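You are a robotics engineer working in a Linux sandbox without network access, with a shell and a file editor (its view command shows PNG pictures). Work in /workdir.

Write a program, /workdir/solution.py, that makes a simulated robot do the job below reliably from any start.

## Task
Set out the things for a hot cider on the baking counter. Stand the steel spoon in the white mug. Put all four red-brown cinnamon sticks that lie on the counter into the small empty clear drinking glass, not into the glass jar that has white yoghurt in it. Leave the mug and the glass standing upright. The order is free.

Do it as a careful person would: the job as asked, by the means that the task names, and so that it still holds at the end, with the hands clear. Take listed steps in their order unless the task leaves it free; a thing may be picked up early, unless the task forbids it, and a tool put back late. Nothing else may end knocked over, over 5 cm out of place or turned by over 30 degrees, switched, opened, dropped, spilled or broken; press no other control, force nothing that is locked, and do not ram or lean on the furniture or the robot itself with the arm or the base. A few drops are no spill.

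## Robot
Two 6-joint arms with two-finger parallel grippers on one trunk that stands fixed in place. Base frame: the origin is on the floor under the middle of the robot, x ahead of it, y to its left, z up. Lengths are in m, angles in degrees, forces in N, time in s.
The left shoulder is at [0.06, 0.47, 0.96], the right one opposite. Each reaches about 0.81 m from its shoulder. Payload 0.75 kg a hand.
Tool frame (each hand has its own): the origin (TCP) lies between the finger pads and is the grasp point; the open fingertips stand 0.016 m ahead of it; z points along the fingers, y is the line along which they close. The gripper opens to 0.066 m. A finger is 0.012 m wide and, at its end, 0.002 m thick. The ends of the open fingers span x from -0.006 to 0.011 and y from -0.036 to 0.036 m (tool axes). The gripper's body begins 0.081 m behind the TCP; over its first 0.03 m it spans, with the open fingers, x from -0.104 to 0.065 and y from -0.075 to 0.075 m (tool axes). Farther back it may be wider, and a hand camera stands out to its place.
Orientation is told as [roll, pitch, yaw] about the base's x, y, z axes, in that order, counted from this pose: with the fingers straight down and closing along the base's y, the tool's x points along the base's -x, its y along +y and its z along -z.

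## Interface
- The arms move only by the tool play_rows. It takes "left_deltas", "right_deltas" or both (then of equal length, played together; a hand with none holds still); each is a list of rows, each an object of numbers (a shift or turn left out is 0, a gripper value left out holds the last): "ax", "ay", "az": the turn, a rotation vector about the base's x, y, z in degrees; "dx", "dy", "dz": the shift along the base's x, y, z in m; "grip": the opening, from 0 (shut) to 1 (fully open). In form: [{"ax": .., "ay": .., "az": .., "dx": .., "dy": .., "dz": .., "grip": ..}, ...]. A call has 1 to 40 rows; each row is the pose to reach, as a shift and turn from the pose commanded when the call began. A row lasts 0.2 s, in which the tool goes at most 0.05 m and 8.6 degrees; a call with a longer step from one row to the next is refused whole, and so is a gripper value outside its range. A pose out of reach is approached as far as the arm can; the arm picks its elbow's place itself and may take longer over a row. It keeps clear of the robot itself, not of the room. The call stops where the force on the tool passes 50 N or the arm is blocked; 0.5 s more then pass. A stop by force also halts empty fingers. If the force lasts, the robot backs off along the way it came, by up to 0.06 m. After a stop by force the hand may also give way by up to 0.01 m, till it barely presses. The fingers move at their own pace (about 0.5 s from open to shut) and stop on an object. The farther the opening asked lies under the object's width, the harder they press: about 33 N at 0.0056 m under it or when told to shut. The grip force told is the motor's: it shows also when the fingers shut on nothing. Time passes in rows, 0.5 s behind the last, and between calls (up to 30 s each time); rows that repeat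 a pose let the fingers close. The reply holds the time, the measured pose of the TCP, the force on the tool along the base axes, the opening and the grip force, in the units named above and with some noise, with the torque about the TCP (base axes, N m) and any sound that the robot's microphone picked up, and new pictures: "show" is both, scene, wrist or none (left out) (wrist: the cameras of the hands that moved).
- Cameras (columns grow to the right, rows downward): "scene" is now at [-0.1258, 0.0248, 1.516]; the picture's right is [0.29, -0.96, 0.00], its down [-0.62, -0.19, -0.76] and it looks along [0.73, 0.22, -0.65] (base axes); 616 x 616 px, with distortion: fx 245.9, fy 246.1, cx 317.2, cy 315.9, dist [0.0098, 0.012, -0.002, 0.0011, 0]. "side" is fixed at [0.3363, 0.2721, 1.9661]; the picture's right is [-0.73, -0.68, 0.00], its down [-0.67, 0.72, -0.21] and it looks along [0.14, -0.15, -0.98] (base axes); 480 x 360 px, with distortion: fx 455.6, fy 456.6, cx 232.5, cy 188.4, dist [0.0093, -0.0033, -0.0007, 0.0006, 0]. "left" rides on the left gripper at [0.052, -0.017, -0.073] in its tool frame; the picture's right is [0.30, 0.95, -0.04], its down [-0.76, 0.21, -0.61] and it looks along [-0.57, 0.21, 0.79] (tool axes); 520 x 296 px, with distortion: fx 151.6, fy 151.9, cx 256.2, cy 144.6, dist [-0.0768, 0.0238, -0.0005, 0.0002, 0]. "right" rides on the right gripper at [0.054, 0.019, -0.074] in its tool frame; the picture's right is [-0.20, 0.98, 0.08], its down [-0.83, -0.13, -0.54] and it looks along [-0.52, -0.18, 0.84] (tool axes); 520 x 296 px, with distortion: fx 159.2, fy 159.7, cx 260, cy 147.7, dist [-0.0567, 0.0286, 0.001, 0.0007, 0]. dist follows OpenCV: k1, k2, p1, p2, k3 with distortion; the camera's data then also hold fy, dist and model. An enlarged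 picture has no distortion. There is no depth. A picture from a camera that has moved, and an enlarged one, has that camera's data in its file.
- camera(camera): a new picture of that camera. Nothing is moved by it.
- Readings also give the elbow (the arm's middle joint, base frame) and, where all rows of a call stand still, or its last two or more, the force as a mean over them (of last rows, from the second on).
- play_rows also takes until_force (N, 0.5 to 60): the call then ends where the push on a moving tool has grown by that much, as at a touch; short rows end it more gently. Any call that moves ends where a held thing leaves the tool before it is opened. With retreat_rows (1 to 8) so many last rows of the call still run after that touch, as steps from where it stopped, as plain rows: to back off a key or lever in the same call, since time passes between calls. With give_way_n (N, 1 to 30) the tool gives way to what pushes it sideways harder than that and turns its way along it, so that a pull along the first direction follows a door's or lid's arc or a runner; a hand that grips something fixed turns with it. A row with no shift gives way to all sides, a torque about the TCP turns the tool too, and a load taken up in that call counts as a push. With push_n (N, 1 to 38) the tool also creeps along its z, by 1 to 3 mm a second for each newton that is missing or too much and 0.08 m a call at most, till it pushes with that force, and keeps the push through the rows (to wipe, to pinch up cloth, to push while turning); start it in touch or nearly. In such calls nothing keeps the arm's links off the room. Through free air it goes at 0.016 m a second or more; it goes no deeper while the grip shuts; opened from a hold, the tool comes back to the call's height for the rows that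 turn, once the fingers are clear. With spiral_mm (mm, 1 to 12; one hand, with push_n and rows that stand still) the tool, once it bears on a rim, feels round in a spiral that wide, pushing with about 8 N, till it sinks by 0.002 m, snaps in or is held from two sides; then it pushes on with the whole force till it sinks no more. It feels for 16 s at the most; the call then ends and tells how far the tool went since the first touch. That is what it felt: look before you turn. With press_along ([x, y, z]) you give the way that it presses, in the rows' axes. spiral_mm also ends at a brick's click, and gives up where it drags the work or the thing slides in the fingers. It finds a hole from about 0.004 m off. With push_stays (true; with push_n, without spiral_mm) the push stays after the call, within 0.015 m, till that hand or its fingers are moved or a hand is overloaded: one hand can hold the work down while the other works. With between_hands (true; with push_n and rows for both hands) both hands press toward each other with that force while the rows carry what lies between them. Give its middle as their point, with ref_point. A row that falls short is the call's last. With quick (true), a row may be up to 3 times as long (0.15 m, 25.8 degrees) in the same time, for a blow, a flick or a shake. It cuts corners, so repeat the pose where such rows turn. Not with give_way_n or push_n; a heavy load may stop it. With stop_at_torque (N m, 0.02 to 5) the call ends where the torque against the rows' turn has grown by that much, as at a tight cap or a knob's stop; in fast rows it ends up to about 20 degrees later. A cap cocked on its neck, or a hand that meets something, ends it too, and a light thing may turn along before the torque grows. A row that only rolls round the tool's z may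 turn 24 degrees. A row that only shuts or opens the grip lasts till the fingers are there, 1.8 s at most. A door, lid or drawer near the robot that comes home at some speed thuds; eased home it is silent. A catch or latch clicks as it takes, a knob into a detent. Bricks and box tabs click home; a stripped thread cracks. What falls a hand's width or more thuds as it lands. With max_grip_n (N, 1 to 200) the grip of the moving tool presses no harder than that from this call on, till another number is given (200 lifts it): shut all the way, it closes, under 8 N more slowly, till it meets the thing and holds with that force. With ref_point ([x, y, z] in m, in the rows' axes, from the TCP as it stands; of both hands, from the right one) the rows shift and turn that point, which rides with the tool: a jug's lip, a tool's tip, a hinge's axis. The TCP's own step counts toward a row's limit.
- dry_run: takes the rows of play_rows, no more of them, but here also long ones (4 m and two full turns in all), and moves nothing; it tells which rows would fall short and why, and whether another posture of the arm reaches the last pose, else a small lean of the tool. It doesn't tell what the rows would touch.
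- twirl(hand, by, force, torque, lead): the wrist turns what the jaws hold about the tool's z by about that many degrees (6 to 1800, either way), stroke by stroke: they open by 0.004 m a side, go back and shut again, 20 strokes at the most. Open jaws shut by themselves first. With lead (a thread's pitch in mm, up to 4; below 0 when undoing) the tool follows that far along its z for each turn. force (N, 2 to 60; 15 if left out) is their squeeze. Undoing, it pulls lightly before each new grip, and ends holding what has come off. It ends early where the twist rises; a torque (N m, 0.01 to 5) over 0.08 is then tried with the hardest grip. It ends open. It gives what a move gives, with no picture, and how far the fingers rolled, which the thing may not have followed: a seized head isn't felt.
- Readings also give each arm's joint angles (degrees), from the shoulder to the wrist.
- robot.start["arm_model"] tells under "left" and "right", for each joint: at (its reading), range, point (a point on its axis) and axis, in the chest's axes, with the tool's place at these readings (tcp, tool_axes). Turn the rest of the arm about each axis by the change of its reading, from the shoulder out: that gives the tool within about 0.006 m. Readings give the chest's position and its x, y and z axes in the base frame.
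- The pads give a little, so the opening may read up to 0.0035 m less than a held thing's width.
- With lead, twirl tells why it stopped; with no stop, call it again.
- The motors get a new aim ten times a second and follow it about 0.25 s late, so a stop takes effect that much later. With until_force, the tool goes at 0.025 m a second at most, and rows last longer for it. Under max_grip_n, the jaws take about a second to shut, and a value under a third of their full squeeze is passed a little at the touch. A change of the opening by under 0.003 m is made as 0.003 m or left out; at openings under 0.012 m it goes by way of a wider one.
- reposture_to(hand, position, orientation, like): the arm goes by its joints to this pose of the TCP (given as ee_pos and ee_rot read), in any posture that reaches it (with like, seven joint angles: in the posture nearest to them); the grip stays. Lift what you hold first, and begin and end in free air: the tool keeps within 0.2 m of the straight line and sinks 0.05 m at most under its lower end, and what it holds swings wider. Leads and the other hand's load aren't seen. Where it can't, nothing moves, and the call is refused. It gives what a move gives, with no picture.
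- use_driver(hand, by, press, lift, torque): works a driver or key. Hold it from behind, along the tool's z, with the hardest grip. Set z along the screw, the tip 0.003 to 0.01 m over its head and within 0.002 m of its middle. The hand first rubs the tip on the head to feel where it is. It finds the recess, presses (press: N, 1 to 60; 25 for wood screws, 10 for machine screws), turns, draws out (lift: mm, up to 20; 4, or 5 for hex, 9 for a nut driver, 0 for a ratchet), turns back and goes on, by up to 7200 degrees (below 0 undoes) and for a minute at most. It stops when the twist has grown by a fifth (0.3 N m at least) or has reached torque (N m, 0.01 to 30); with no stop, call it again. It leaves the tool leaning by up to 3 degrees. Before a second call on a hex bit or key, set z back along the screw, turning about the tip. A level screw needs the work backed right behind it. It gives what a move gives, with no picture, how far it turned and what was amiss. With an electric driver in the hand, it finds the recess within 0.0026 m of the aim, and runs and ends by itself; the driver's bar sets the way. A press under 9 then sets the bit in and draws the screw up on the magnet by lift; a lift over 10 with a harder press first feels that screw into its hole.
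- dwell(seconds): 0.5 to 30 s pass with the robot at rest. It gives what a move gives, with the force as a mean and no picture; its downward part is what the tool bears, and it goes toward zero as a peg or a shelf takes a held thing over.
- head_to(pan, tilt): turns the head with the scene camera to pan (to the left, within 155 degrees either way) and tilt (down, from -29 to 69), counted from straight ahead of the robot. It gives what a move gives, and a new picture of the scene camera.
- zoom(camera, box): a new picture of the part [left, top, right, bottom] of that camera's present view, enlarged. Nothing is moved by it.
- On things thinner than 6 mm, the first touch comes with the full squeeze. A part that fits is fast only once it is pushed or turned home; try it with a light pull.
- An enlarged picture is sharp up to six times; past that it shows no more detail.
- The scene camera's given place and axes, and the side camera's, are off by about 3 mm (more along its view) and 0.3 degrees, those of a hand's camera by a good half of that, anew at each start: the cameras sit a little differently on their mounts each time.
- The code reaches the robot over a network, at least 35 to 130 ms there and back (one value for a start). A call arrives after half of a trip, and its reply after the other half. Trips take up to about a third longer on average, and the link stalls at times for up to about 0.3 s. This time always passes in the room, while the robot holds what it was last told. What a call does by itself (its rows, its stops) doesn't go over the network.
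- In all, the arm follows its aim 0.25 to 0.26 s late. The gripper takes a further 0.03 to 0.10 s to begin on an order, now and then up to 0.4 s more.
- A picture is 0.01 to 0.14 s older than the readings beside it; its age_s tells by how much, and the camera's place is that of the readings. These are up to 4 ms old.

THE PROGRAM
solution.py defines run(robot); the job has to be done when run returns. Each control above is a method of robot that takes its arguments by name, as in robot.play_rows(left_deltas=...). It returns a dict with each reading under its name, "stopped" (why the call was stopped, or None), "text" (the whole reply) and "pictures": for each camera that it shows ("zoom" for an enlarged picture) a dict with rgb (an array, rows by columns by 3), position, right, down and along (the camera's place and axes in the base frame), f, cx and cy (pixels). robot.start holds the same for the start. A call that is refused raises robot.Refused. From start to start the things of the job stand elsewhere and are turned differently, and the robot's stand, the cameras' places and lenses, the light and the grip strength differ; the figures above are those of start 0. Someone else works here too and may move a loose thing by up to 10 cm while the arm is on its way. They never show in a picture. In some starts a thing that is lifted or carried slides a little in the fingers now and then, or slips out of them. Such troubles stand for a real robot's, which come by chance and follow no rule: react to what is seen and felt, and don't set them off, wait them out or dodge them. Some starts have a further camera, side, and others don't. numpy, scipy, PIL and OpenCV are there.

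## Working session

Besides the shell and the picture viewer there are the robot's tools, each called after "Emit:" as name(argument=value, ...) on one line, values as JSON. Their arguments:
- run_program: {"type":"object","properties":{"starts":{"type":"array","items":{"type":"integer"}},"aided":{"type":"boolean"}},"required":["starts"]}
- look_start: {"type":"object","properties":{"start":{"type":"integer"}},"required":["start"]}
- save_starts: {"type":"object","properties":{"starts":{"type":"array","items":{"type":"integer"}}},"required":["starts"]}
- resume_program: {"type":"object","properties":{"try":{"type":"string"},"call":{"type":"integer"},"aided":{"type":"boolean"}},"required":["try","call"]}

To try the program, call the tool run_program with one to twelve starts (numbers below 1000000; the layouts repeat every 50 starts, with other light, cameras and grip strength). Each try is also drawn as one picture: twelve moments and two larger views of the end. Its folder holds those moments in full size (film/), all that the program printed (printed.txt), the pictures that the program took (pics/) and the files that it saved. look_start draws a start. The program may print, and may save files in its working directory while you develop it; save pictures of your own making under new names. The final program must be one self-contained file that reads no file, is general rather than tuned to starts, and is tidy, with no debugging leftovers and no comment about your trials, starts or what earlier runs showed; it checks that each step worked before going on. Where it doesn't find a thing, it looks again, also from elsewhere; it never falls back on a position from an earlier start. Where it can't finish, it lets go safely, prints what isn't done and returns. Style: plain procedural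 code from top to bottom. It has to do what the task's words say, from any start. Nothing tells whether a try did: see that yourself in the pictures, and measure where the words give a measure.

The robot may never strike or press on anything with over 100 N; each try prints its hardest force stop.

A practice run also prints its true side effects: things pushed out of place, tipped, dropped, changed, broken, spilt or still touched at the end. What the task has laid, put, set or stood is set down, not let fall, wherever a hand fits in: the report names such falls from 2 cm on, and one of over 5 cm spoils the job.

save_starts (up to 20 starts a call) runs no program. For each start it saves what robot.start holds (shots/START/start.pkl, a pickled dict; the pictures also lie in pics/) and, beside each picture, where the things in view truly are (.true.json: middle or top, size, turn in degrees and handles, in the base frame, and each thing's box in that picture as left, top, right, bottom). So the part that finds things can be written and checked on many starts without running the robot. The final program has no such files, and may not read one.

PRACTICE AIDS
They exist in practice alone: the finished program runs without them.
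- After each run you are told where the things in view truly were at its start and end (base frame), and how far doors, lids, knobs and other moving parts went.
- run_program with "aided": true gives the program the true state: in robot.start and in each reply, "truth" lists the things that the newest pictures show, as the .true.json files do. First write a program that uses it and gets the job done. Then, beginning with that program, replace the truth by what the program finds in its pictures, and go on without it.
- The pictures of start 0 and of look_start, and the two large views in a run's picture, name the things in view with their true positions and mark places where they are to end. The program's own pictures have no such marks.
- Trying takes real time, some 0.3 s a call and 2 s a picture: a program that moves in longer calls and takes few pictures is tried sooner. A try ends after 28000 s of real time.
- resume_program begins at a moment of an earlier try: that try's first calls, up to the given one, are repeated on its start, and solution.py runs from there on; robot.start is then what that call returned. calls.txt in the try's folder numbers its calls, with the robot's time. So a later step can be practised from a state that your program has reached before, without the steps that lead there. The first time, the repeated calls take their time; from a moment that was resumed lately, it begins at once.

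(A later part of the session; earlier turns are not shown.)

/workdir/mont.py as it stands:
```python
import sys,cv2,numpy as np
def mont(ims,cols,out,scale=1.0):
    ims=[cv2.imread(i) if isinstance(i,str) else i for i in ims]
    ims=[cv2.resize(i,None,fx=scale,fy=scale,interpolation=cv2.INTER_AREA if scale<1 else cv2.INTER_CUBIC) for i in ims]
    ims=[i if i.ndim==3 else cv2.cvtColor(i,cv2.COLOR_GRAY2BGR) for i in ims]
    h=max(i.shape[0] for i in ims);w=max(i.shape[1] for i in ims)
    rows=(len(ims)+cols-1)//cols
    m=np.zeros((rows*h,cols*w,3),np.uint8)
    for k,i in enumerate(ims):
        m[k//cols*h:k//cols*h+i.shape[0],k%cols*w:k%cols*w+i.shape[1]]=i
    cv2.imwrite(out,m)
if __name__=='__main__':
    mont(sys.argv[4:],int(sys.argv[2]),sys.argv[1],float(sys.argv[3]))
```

View /workdir/runs/022_start32/film.png

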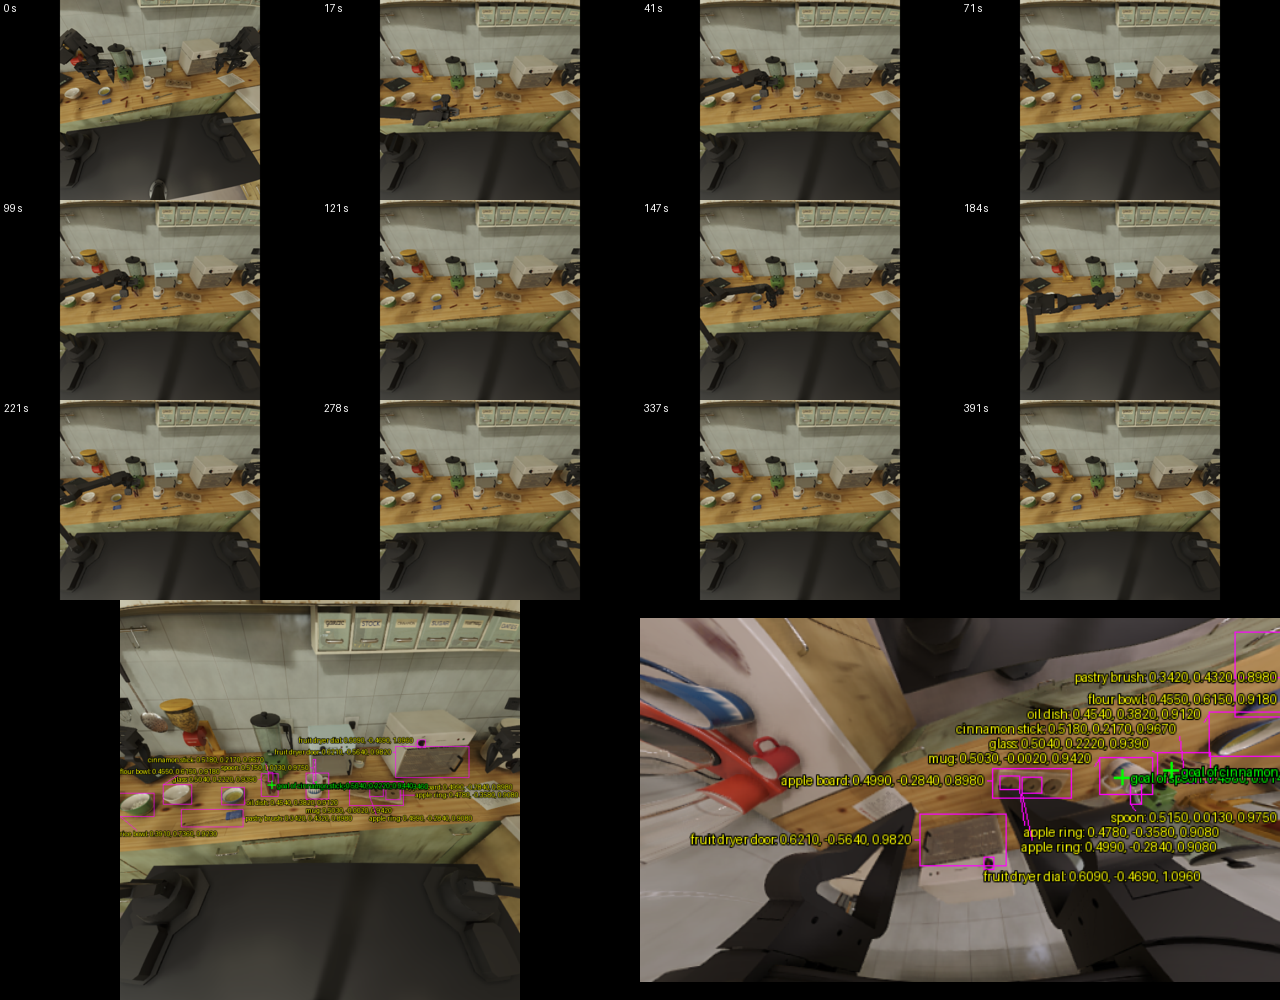

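```bash
cd /workdir; for s in 30 31 32 33 34 35 36 37 38 39; do echo $s $(ls runs/022_start$s/pics/*_zoom.png | tail -6 | xargs -n1 basename); cat runs/022_start$s/printed.txt; done; tail -22 runs/022_start32/calls.txt | cut -c1-200; ls runs/022_start32/film
```

```text
30 235_zoom.png 241_zoom.png 242_zoom.png 243_zoom.png 244_zoom.png 245_zoom.png
31 274_zoom.png 280_zoom.png 281_zoom.png 282_zoom.png 283_zoom.png 284_zoom.png
32 275_zoom.png 282_zoom.png 283_zoom.png 284_zoom.png 285_zoom.png 286_zoom.png
33 294_zoom.png 299_zoom.png 300_zoom.png 301_zoom.png 302_zoom.png 303_zoom.png
34 229_zoom.png 236_zoom.png 237_zoom.png 238_zoom.png 239_zoom.png 240_zoom.png
35 241_zoom.png 247_zoom.png 248_zoom.png 249_zoom.png 250_zoom.png 251_zoom.png
36 215_zoom.png 221_zoom.png 222_zoom.png 223_zoom.png 224_zoom.png 225_zoom.png
37 328_zoom.png 334_zoom.png 335_zoom.png 336_zoom.png 337_zoom.png 338_zoom.png
38 271_zoom.png 278_zoom.png 279_zoom.png 280_zoom.png 281_zoom.png 282_zoom.png
39 266_zoom.png 272_zoom.png 273_zoom.png 274_zoom.png 275_zoom.png 276_zoom.png
A move was cut short: stopped in row 1 (right hand): the held thing left the tool; the commanded pose is now the measured one
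234 358.5 s play_rows
235 360.0 s play_rows
236 365.4 s play_rows
237 365.5 s camera
238 366.7 s play_rows
239 366.8 s zoom
240 368.2 s play_rows
241 368.3 s zoom
242 371.9 s play_rows
243 371.9 s zoom
244 373.8 s play_rows
245 375.3 s play_rows
246 384.0 s play_rows
247 384.7 s play_rows
248 386.1 s play_rows
249 386.2 s zoom
250 386.3 s zoom
251 386.4 s zoom
252 387.4 s zoom
253 388.2 s zoom
254 390.3 s camera
255 390.8 s camera
00_0s.png
01_17s.png
02_41s.png
03_71s.png
04_99s.png
05_121s.png
06_147s.png
07_184s.png
08_221s.png
09_278s.png
10_337s.png
11_391s.png
```

```bash
cd /workdir; python3 -c "
import glob,cv2
from mont import mont
fs=sorted(glob.glob('runs/022_start32/pics/*_zoom.png'))[-5:]
for f in fs: print(f,cv2.imread(f).shape)
mont(fs,3,'/tmp/a.png',0.7)
"; cat src/70_job*
```

```text
runs/022_start32/pics/282_zoom.png (616, 616, 3)
runs/022_start32/pics/283_zoom.png (616, 616, 3)
runs/022_start32/pics/284_zoom.png (616, 616, 3)
runs/022_start32/pics/285_zoom.png (616, 616, 3)
runs/022_start32/pics/286_zoom.png (616, 616, 3)


# ---------------------------------------------------------------- the job

def holds(hand):
    return 0.0012 < NOW[hand + "_finger_gap"] < 0.017 and NOW[hand + "_grasp_force"] > 3


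def touch_down(robot, hand, tip, turn):
    """Lowers the fingertips till the counter holds them up, and learns its height from that."""
    for depth in (0.005, 0.009, 0.013, 0.017):
        if not straight(robot, hand, tip - depth * UP, turn, pace=0.012, pressing=True):
            return False
        above = pose_now(hand)[0][2] - tip[2]
        if above + depth > 0.0035:
            learn(hand, error_effects(hand, False)[2:3], np.array([-above]), 0.001 ** 2)
            return above < 0.009
    return False


def pinch(robot, hand, kind):
    """Shuts the fingers: hard on the spoon, gently on a brittle stick, for which they must not drag on the counter."""
    if kind == "spoon":
        set_fingers(robot, hand, 0, max_grip_n=200)
        return
    set_fingers(robot, hand, 0.018, max_grip_n=10)
    ease(robot, hand)
    for _ in range(3):
        set_fingers(robot, hand, 0, max_grip_n=10)
        if NOW[hand + "_finger_gap"] < 0.013:
            return
        tip, turn = pose_now(hand)
        straight(robot, hand, tip + 0.0005 * UP, turn, pressing=True)


def take(robot, scene, plan, load):
    """Picks a thing up. Returns whether the hand holds it."""
    hand, thing, grasp = plan["hand"], plan["thing"], plan["grasp"]
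    tip, turn = grasp_poses(thing["centre"], thing["yaw"] + plan["end"], grasp)
    if not travel(robot, scene, hand, tip + 0.06 * UP, turn, opening=opening_for(grasp[1])):
        return False
    for height in (0.04, 0.015):
        seen = refind_flat(hand_picture(robot, scene, hand), thing)
        if not seen and not thing["misses"]:
            return False
        seen = seen or thing  # The scene camera has found it at this place twice.
        tip, turn = grasp_poses(seen["centre"], seen["yaw"] + plan["end"], grasp)
        if not settle(robot, hand, tip + height * UP, turn):
            return False
    if touch_down(robot, hand, tip, turn):
        pinch(robot, hand, thing["kind"])
    if not holds(hand):
        set_fingers(robot, hand, opening_for(grasp[1]))
    straight(robot, hand, tip + 0.02 * UP, turn, pace=0.02)
    straight(robot, hand, plan_lift(scene, hand, load, tip, turn), turn, pace=0.02)
    return holds(hand)


def let_go(robot, hand, tip, turn):
    """Sets the load on the counter right below it, opens the fingers and lifts them off."""
    if settle(robot, hand, tip + 0.015 * UP, turn) and touch_down(robot, hand, tip, turn):
        ease(robot, hand)
    set_fingers(robot, hand, opening_for(0))
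    straight(robot, hand, pose_now(hand)[0] + 0.06 * UP, turn)


def lay(robot, scene, hand, load, tip, turn):
    """Carries the load to a place on the counter and lays it flat there."""
    for _ in range(3):
        if not holds(hand) or travel(robot, scene, hand, tip + 0.05 * UP, turn, load):
            break
    if holds(hand):
        hand_picture(robot, scene, hand)
        let_go(robot, hand, tip, turn)


def look_into_glass(robot, scene, hand):
    """A close picture of the glass from the hand, with the glass's place in it, or None if it isn't there."""
    glass = scene["glass"]
    close = hand_zoom(robot, scene, hand, glass["centre"] + UP * glass["size"][1], 0.07)
    seen = refind_glass(close, glass)
    least = 0.25 if length(seen["centre"] - glass["centre"]) < 0.004 else 0.4
    return dict(add_layers(close, True), glass=seen["centre"]) if seen["score"] > least else None


def look_from_above(robot, scene, hand, turn):
    """Holds the empty hand's camera over the glass, to see where there is room for a further stick."""
    glass, ahead = scene["glass"], turn @ PAST_FINGERS * [1, 1, 0]
    tip = glass["centre"] + ahead / max(length(ahead) / 0.025, 1) + UP * (glass["size"][1] + 0.035)
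    straight(robot, hand, tip, turn, opening=FULL_OPENING)
    set_fingers(robot, hand, FULL_OPENING)
    return look_into_glass(robot, scene, hand)


def seems_moved(robot, scene, hand, vessel):
    """A look at the vessel under the hand. It is left out where a survey has proved it wrong before."""
    top = vessel["centre"] + UP * vessel["size"][1]
    if length(top - NOW.get("doubted", 0)) < 0.005:
        return False
    if vessel["kind"] == "mug":
        has_moved = mug_has_moved(zoom_at(robot, top, 0.14), vessel)
    else:
        has_moved = glass_has_moved(hand_zoom(robot, scene, hand, top, 0.07), vessel)
    if has_moved:
        NOW["doubted"] = top
    return has_moved


def release(robot, scene, hand, vessel, turn):
    """Lets the load go in its vessel and draws the fingers away."""
    tip = pose_now(hand)[0]
    if vessel["kind"] == "glass":
        set_fingers(robot, hand, NOW[hand + "_finger_gap"] + 0.006)
        straight(robot, hand, points(*tip[:2], FLOOR + vessel["size"][1] + 0.035), turn, pace=0.02)
        NOW["from above"] = look_from_above(robot, scene, hand, turn)
    else:
        set_fingers(robot, hand, 0.03)
        straight(robot, hand, tip - 0.05 * turn[:, 2] + 0.02 * UP, turn, pace=0.02)


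def lower(robot, scene, hand, vessel, mouth, spot, turn):
    """Lowers the load to its spot. Sticks may stand as high as the rim, so it hardly moves sideways below that."""
    aside = (spot - mouth) * [1, 1, 0]
    if not settle(robot, hand, mouth + 0.7 * aside + 0.018 * UP, turn) or seems_moved(robot, scene, hand, vessel):
        return False
    if not holds(hand) or not straight(robot, hand, mouth + aside - 0.009 * UP, turn, pace=0.01):
        return False
    if seems_moved(robot, scene, hand, vessel):
        return False
    if straight(robot, hand, spot, turn, pace=0.01, pressing=True) and length(pose_now(hand)[0] - spot) < 0.012:
        return not seems_moved(robot, scene, hand, vessel)
    NOW["blocked"] = aside
    return False


def put(robot, scene, hand, load):
    """Stands the load in its vessel. Returns whether it was let go there."""
    plan, vessel, cameras = plan_put(scene, hand, load), scene[VESSEL_OF[load["kind"]]], []
    if plan["cost"] > WORST_COST or not travel(robot, scene, hand, plan["peek"], plan["turn"], load):
        return False
    if vessel["kind"] == "glass":
        close, above = look_into_glass(robot, scene, hand), NOW.pop("from above", None)
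        if not close:
            return False
        cameras = [dict(scene["view"], glass=vessel["centre"]), close]
        if above and length(above["glass"] - close["glass"]) < 0.008:
            cameras.append(above)
        vessel = dict(vessel, centre=close["glass"])
    else:
        hand_picture(robot, scene, hand)
    turn, spot = plan["turn"], plan_spot(vessel, load, plan, cameras, NOW.pop("blocked", None))
    mouth = vessel["centre"] + UP * vessel["size"][1] - turn @ load["end"]
    if lower(robot, scene, hand, vessel, mouth, spot, turn):
        release(robot, scene, hand, vessel, turn)
        return True
    straight(robot, hand, points(*pose_now(hand)[0][:2], mouth[2] + 0.03), turn, pace=0.02)
    return False


def deliver(robot, scene, plan):
    """Brings a thing into its vessel, or else to a place on the counter. Returns whether it was put in the vessel."""
    hand, load = plan["hand"], load_of(plan["thing"], plan["grasp"])
    try:
        is_put = take(robot, scene, plan, load) and "lay" not in plan and put(robot, scene, hand, load)
    except robot.Refused as refusal:
        print("A step was refused:", refusal)
        is_put = False
    if holds(hand):
        lay(robot, scene, hand, load, *(plan.get("lay") or plan_lay(scene, plan)))
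    go_to_rest(robot, scene, hand)
    return is_put


def look_around(robot, scene, kind):
    """Looks for sticks or the spoon from above with the hands' cameras, first of all behind the vessels."""
    places = [place_behind(scene[name], 0.07) for name in ("glass", "mug")]
    places += [points(0.45, y, FLOOR) for y in (0, -0.3, 0.3)]
    bearings, tilts, heights = combinations(np.arange(-90, 91, 10), (25, 35, 45, 55), (0.17, 0.21)).T
    turns = tool_turn(bearings, tilts, 180)
    for place in places:
        tips = place + np.outer(heights, UP) - 0.003 * (tilts[:, None] - 35) * unit(bearings)
        tight = crowding(scene, tips[:, None], 0.035, 0.03)
        costs = {hand: pose_cost(scene, hand, [tips], turns) + tight for hand in HANDS}
        hand = min(HANDS, key=lambda name: costs[name].min())
        best = costs[hand].argmin()
        if costs[hand][best] < WORST_COST / 2:
            travel(robot, scene, hand, tips[best], turns[best])
            view = add_layers(top_view([hand_zoom(robot, scene, hand, place, 0.16)], place, (440, 440)), True)
            go_to_rest(robot, scene, hand)
            view.update(bare=view["wood"], behind=probe(scene["view"], "behind", ground(view, FLOOR)))
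            found = find_flat(view, kind, (view["behind"] > 0) & ~silhouette(view, scene["glass"]))
            if found:
                return found
    return []


def put_away(robot, scene, kind):
    """Puts the things of one kind into their vessel and checks each in a new survey."""
    vessel, tried = VESSEL_OF[kind], []
    while scene and len(tried) < 16:
        if MISSING[kind] and not scene[kind]:
            survey(robot, scene)
            if not scene:
                return
            scene[kind] = scene[kind] or look_around(robot, scene, kind)
        for thing in scene[kind]:
            thing["misses"] = sum(length(thing["centre"] - place) < 0.006 for place in tried)
        plan = plan_next(scene, scene[kind])
        if plan["cost"] > WORST_COST:
            return
        tried.append(plan["thing"]["centre"])
        vessel_before, count_before = scene[vessel], len(scene[kind])
        is_put = deliver(robot, scene, plan)
        survey(robot, scene)
        if scene and (is_put or len(scene[kind]) < count_before) and content_has_changed(vessel_before, scene[vessel]):
            MISSING[kind] = max(MISSING[kind] - 1, 0)
            scene[kind] = believable(scene[kind])


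def clear_the_view(robot):
    turn_head(robot, 0)
    for hand in HANDS:
        forget(hand, PARTS)
        hold_at(hand, joints_now(hand), np.zeros(6))
        play(robot, hand, [joints_for(hand, *rest_pose(hand))])


def report(scene):
    left = {kind: max(MISSING[kind], len(scene.get(kind, []))) for kind in MISSING}
    if left["stick"]:
        print(f"Not done: {left['stick']} of the cinnamon sticks not seen to be in the glass.")
    if left["spoon"]:
        print("Not done: the spoon not seen to be in the mug.")


def run(robot):
    NOW.clear()
    NOW.update(robot.start)
    MISSING.update(stick=4, spoon=1)
    scene = {}
    try:
        clear_the_view(robot)
        survey(robot, scene)
        put_away(robot, scene, "stick")
        put_away(robot, scene, "spoon")
        if scene and scene["stick"]:  # The spoon may have been in the way of a stick.
            put_away(robot, scene, "stick")
    except robot.Refused as refusal:
        print("A step was refused:", refusal)
    report(scene)
```

View /tmp/a.png

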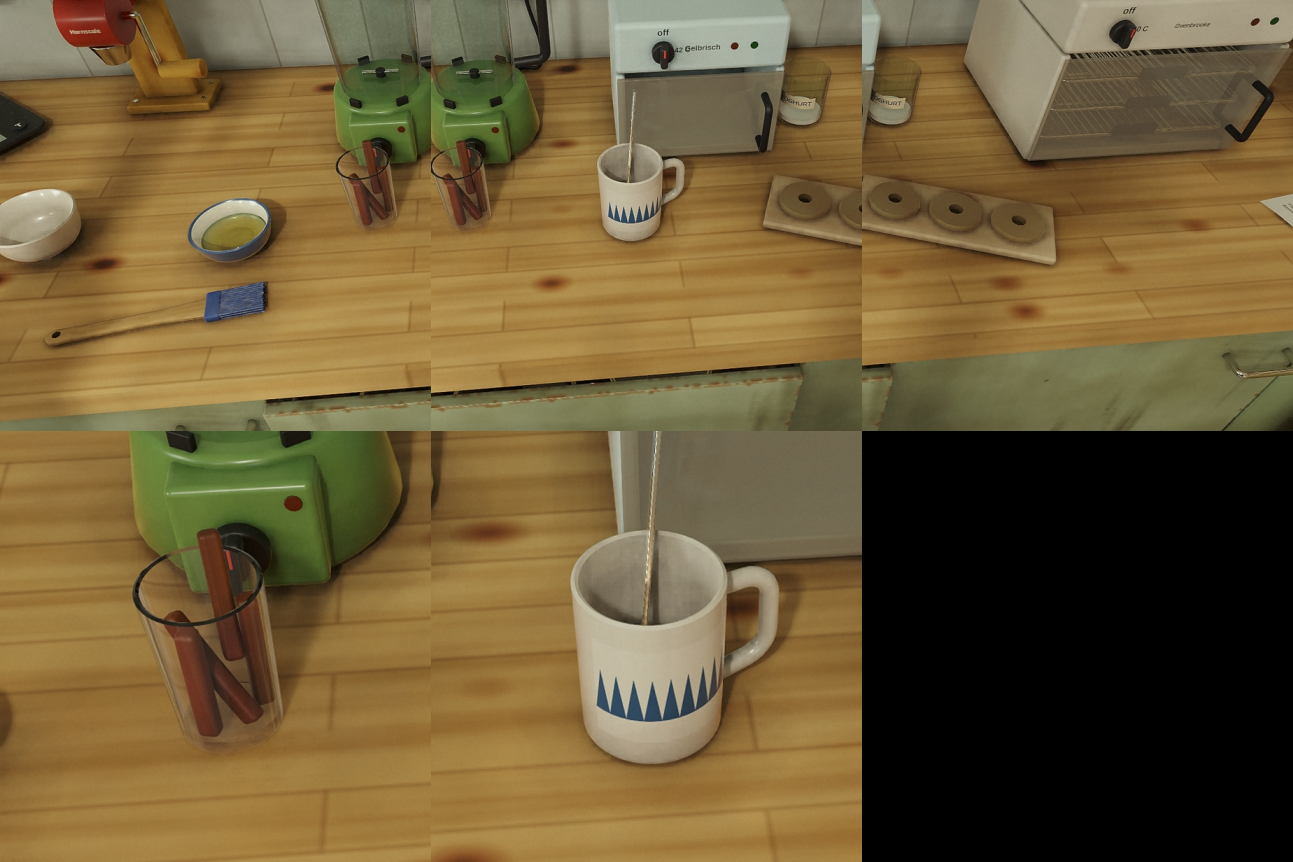

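```bash
cd /workdir; python3 -c "
import glob,cv2
from mont import mont
ims=[]
for s in (30,31,33,34,35,36,37,38,39):
    for f in sorted(glob.glob(f'runs/022_start{s}/pics/*_zoom.png'))[-2:]:
        i=cv2.imread(f)[40:560,90:530].copy(); cv2.putText(i,str(s),(10,40),0,1.3,(255,255,255),3); ims.append(i)
mont(ims,6,'/tmp/a.png',0.6)
"; grep -n "" runs/022_start39/calls.txt | tail -70 | tr '\n' ';'
```

```text
175:175 248.4 s play_rows;176:176 248.5 s camera;177:177 249.0 s zoom;178:178 250.8 s play_rows;179:179 250.8 s camera;180:180 251.3 s zoom;181:181 253.6 s play_rows;182:182 254.8 s play_rows;183:183 256.3 s play_rows;184:184 257.6 s play_rows;185:185 257.6 s camera;186:186 258.1 s zoom;187:187 266.7 s play_rows;188:188 267.7 s play_rows;189:189 268.9 s play_rows;190:190 268.9 s zoom;191:191 269.0 s zoom;192:192 269.1 s zoom;193:193 270.1 s zoom;194:194 270.9 s zoom;195:195 272.5 s camera;196:196 273.0 s camera;197:197 279.3 s play_rows;198:198 279.4 s camera;199:199 280.9 s play_rows;200:200 281.0 s camera;201:201 282.4 s play_rows;202:202 283.4 s play_rows;203:203 284.7 s play_rows;204:204 285.9 s play_rows;205:205 287.1 s play_rows;206:206 292.9 s play_rows;207:207 294.4 s play_rows;208:208 294.5 s zoom;209:209 294.6 s zoom;210:210 294.6 s zoom;211:211 295.7 s zoom;212:212 296.5 s zoom;213:213 298.1 s camera;214:214 298.6 s camera;215:215 304.8 s play_rows;216:216 304.9 s camera;217:217 306.3 s play_rows;218:218 306.4 s camera;219:219 307.8 s play_rows;220:220 308.8 s play_rows;221:221 310.1 s play_rows;222:222 311.3 s play_rows;223:223 312.5 s play_rows;224:224 321.2 s play_rows;225:225 323.1 s play_rows;226:226 323.2 s camera;227:227 324.4 s play_rows;228:228 325.2 s play_rows;229:229 325.2 s zoom;230:230 326.7 s play_rows;231:231 326.7 s zoom;232:232 330.3 s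 play_rows;233:233 330.4 s zoom;234:234 331.8 s play_rows;235:235 333.8 s play_rows;236:236 342.4 s play_rows;237:237 343.8 s play_rows;238:238 343.8 s zoom;239:239 343.9 s zoom;240:240 344.0 s zoom;241:241 345.2 s zoom;242:242 346.1 s zoom;243:243 348.1 s camera;244:244 348.5 s camera;
```

View /tmp/a.png

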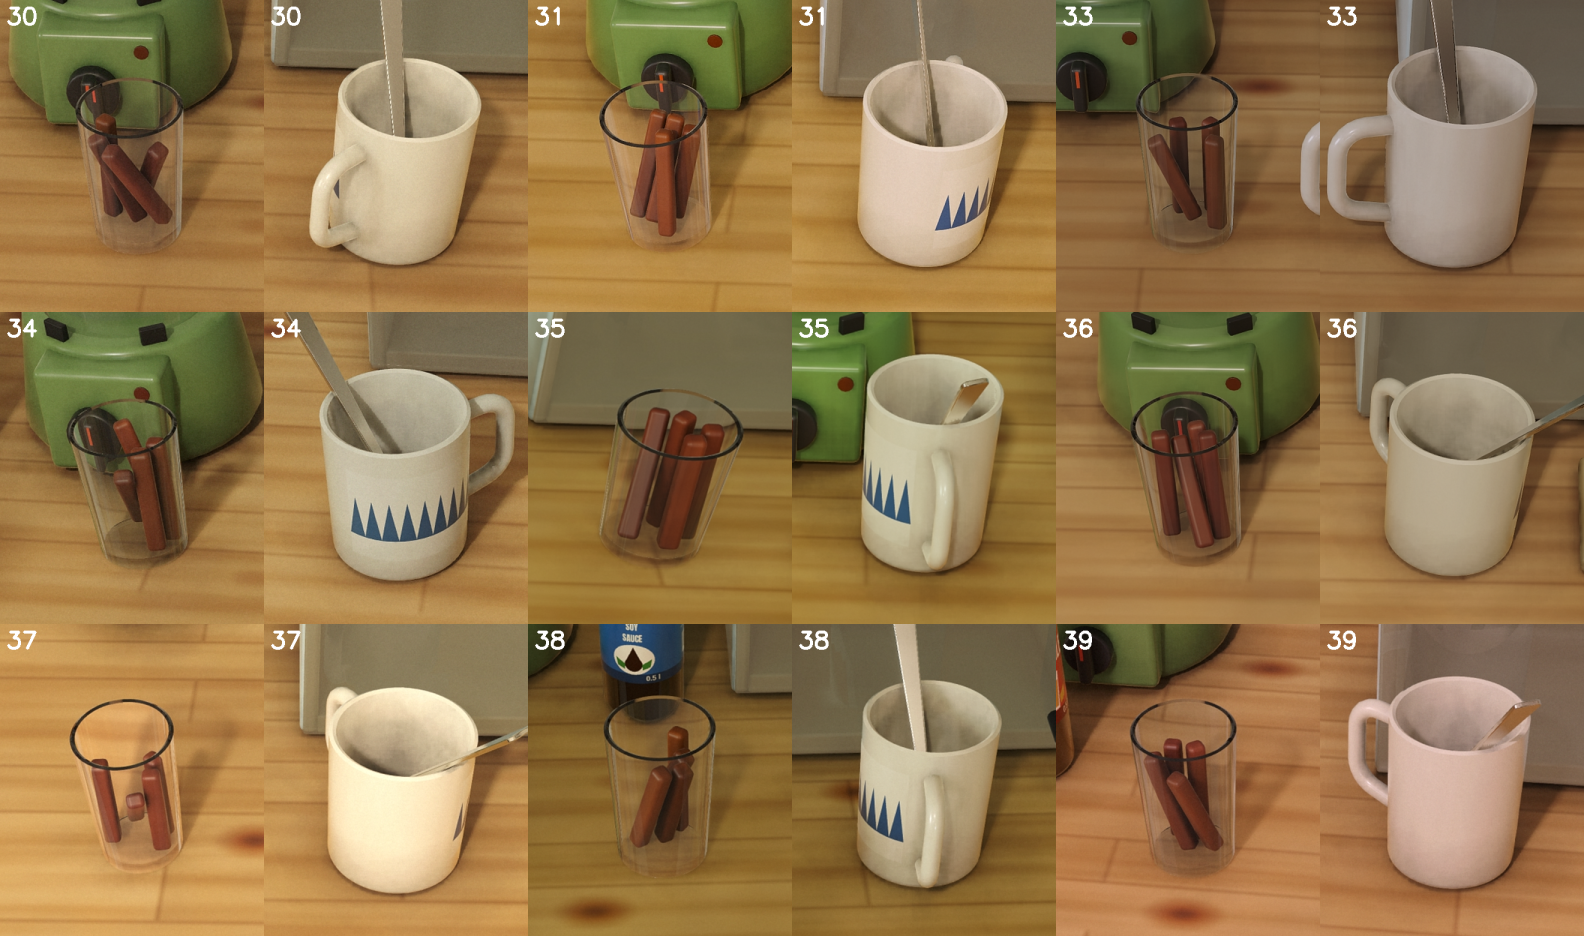

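```bash
cd /workdir; ls runs/022_start39/pics/*.png | tail -52 | xargs -n1 basename | tr '\n' ' '
```

```text
152_right.png 155_right.png 157_right.png 167_right.png 176_zoom.png 177_zoom.png 178_zoom.png 179_zoom.png 180_zoom.png 181_left.png 183_right.png 185_left.png 187_left.png 198_left.png 199_zoom.png 201_left.png 202_zoom.png 204_left.png 205_zoom.png 207_left.png 208_zoom.png 214_left.png 215_zoom.png 219_zoom.png 220_zoom.png 221_zoom.png 222_zoom.png 223_zoom.png 224_left.png 226_right.png 228_right.png 230_right.png 239_zoom.png 240_zoom.png 241_zoom.png 242_zoom.png 243_zoom.png 244_left.png 245_right.png 248_right.png 250_right.png 259_right.png 262_zoom.png 264_zoom.png 266_zoom.png 272_zoom.png 273_zoom.png 274_zoom.png 275_zoom.png 276_zoom.png 277_left.png 278_right.png 
```

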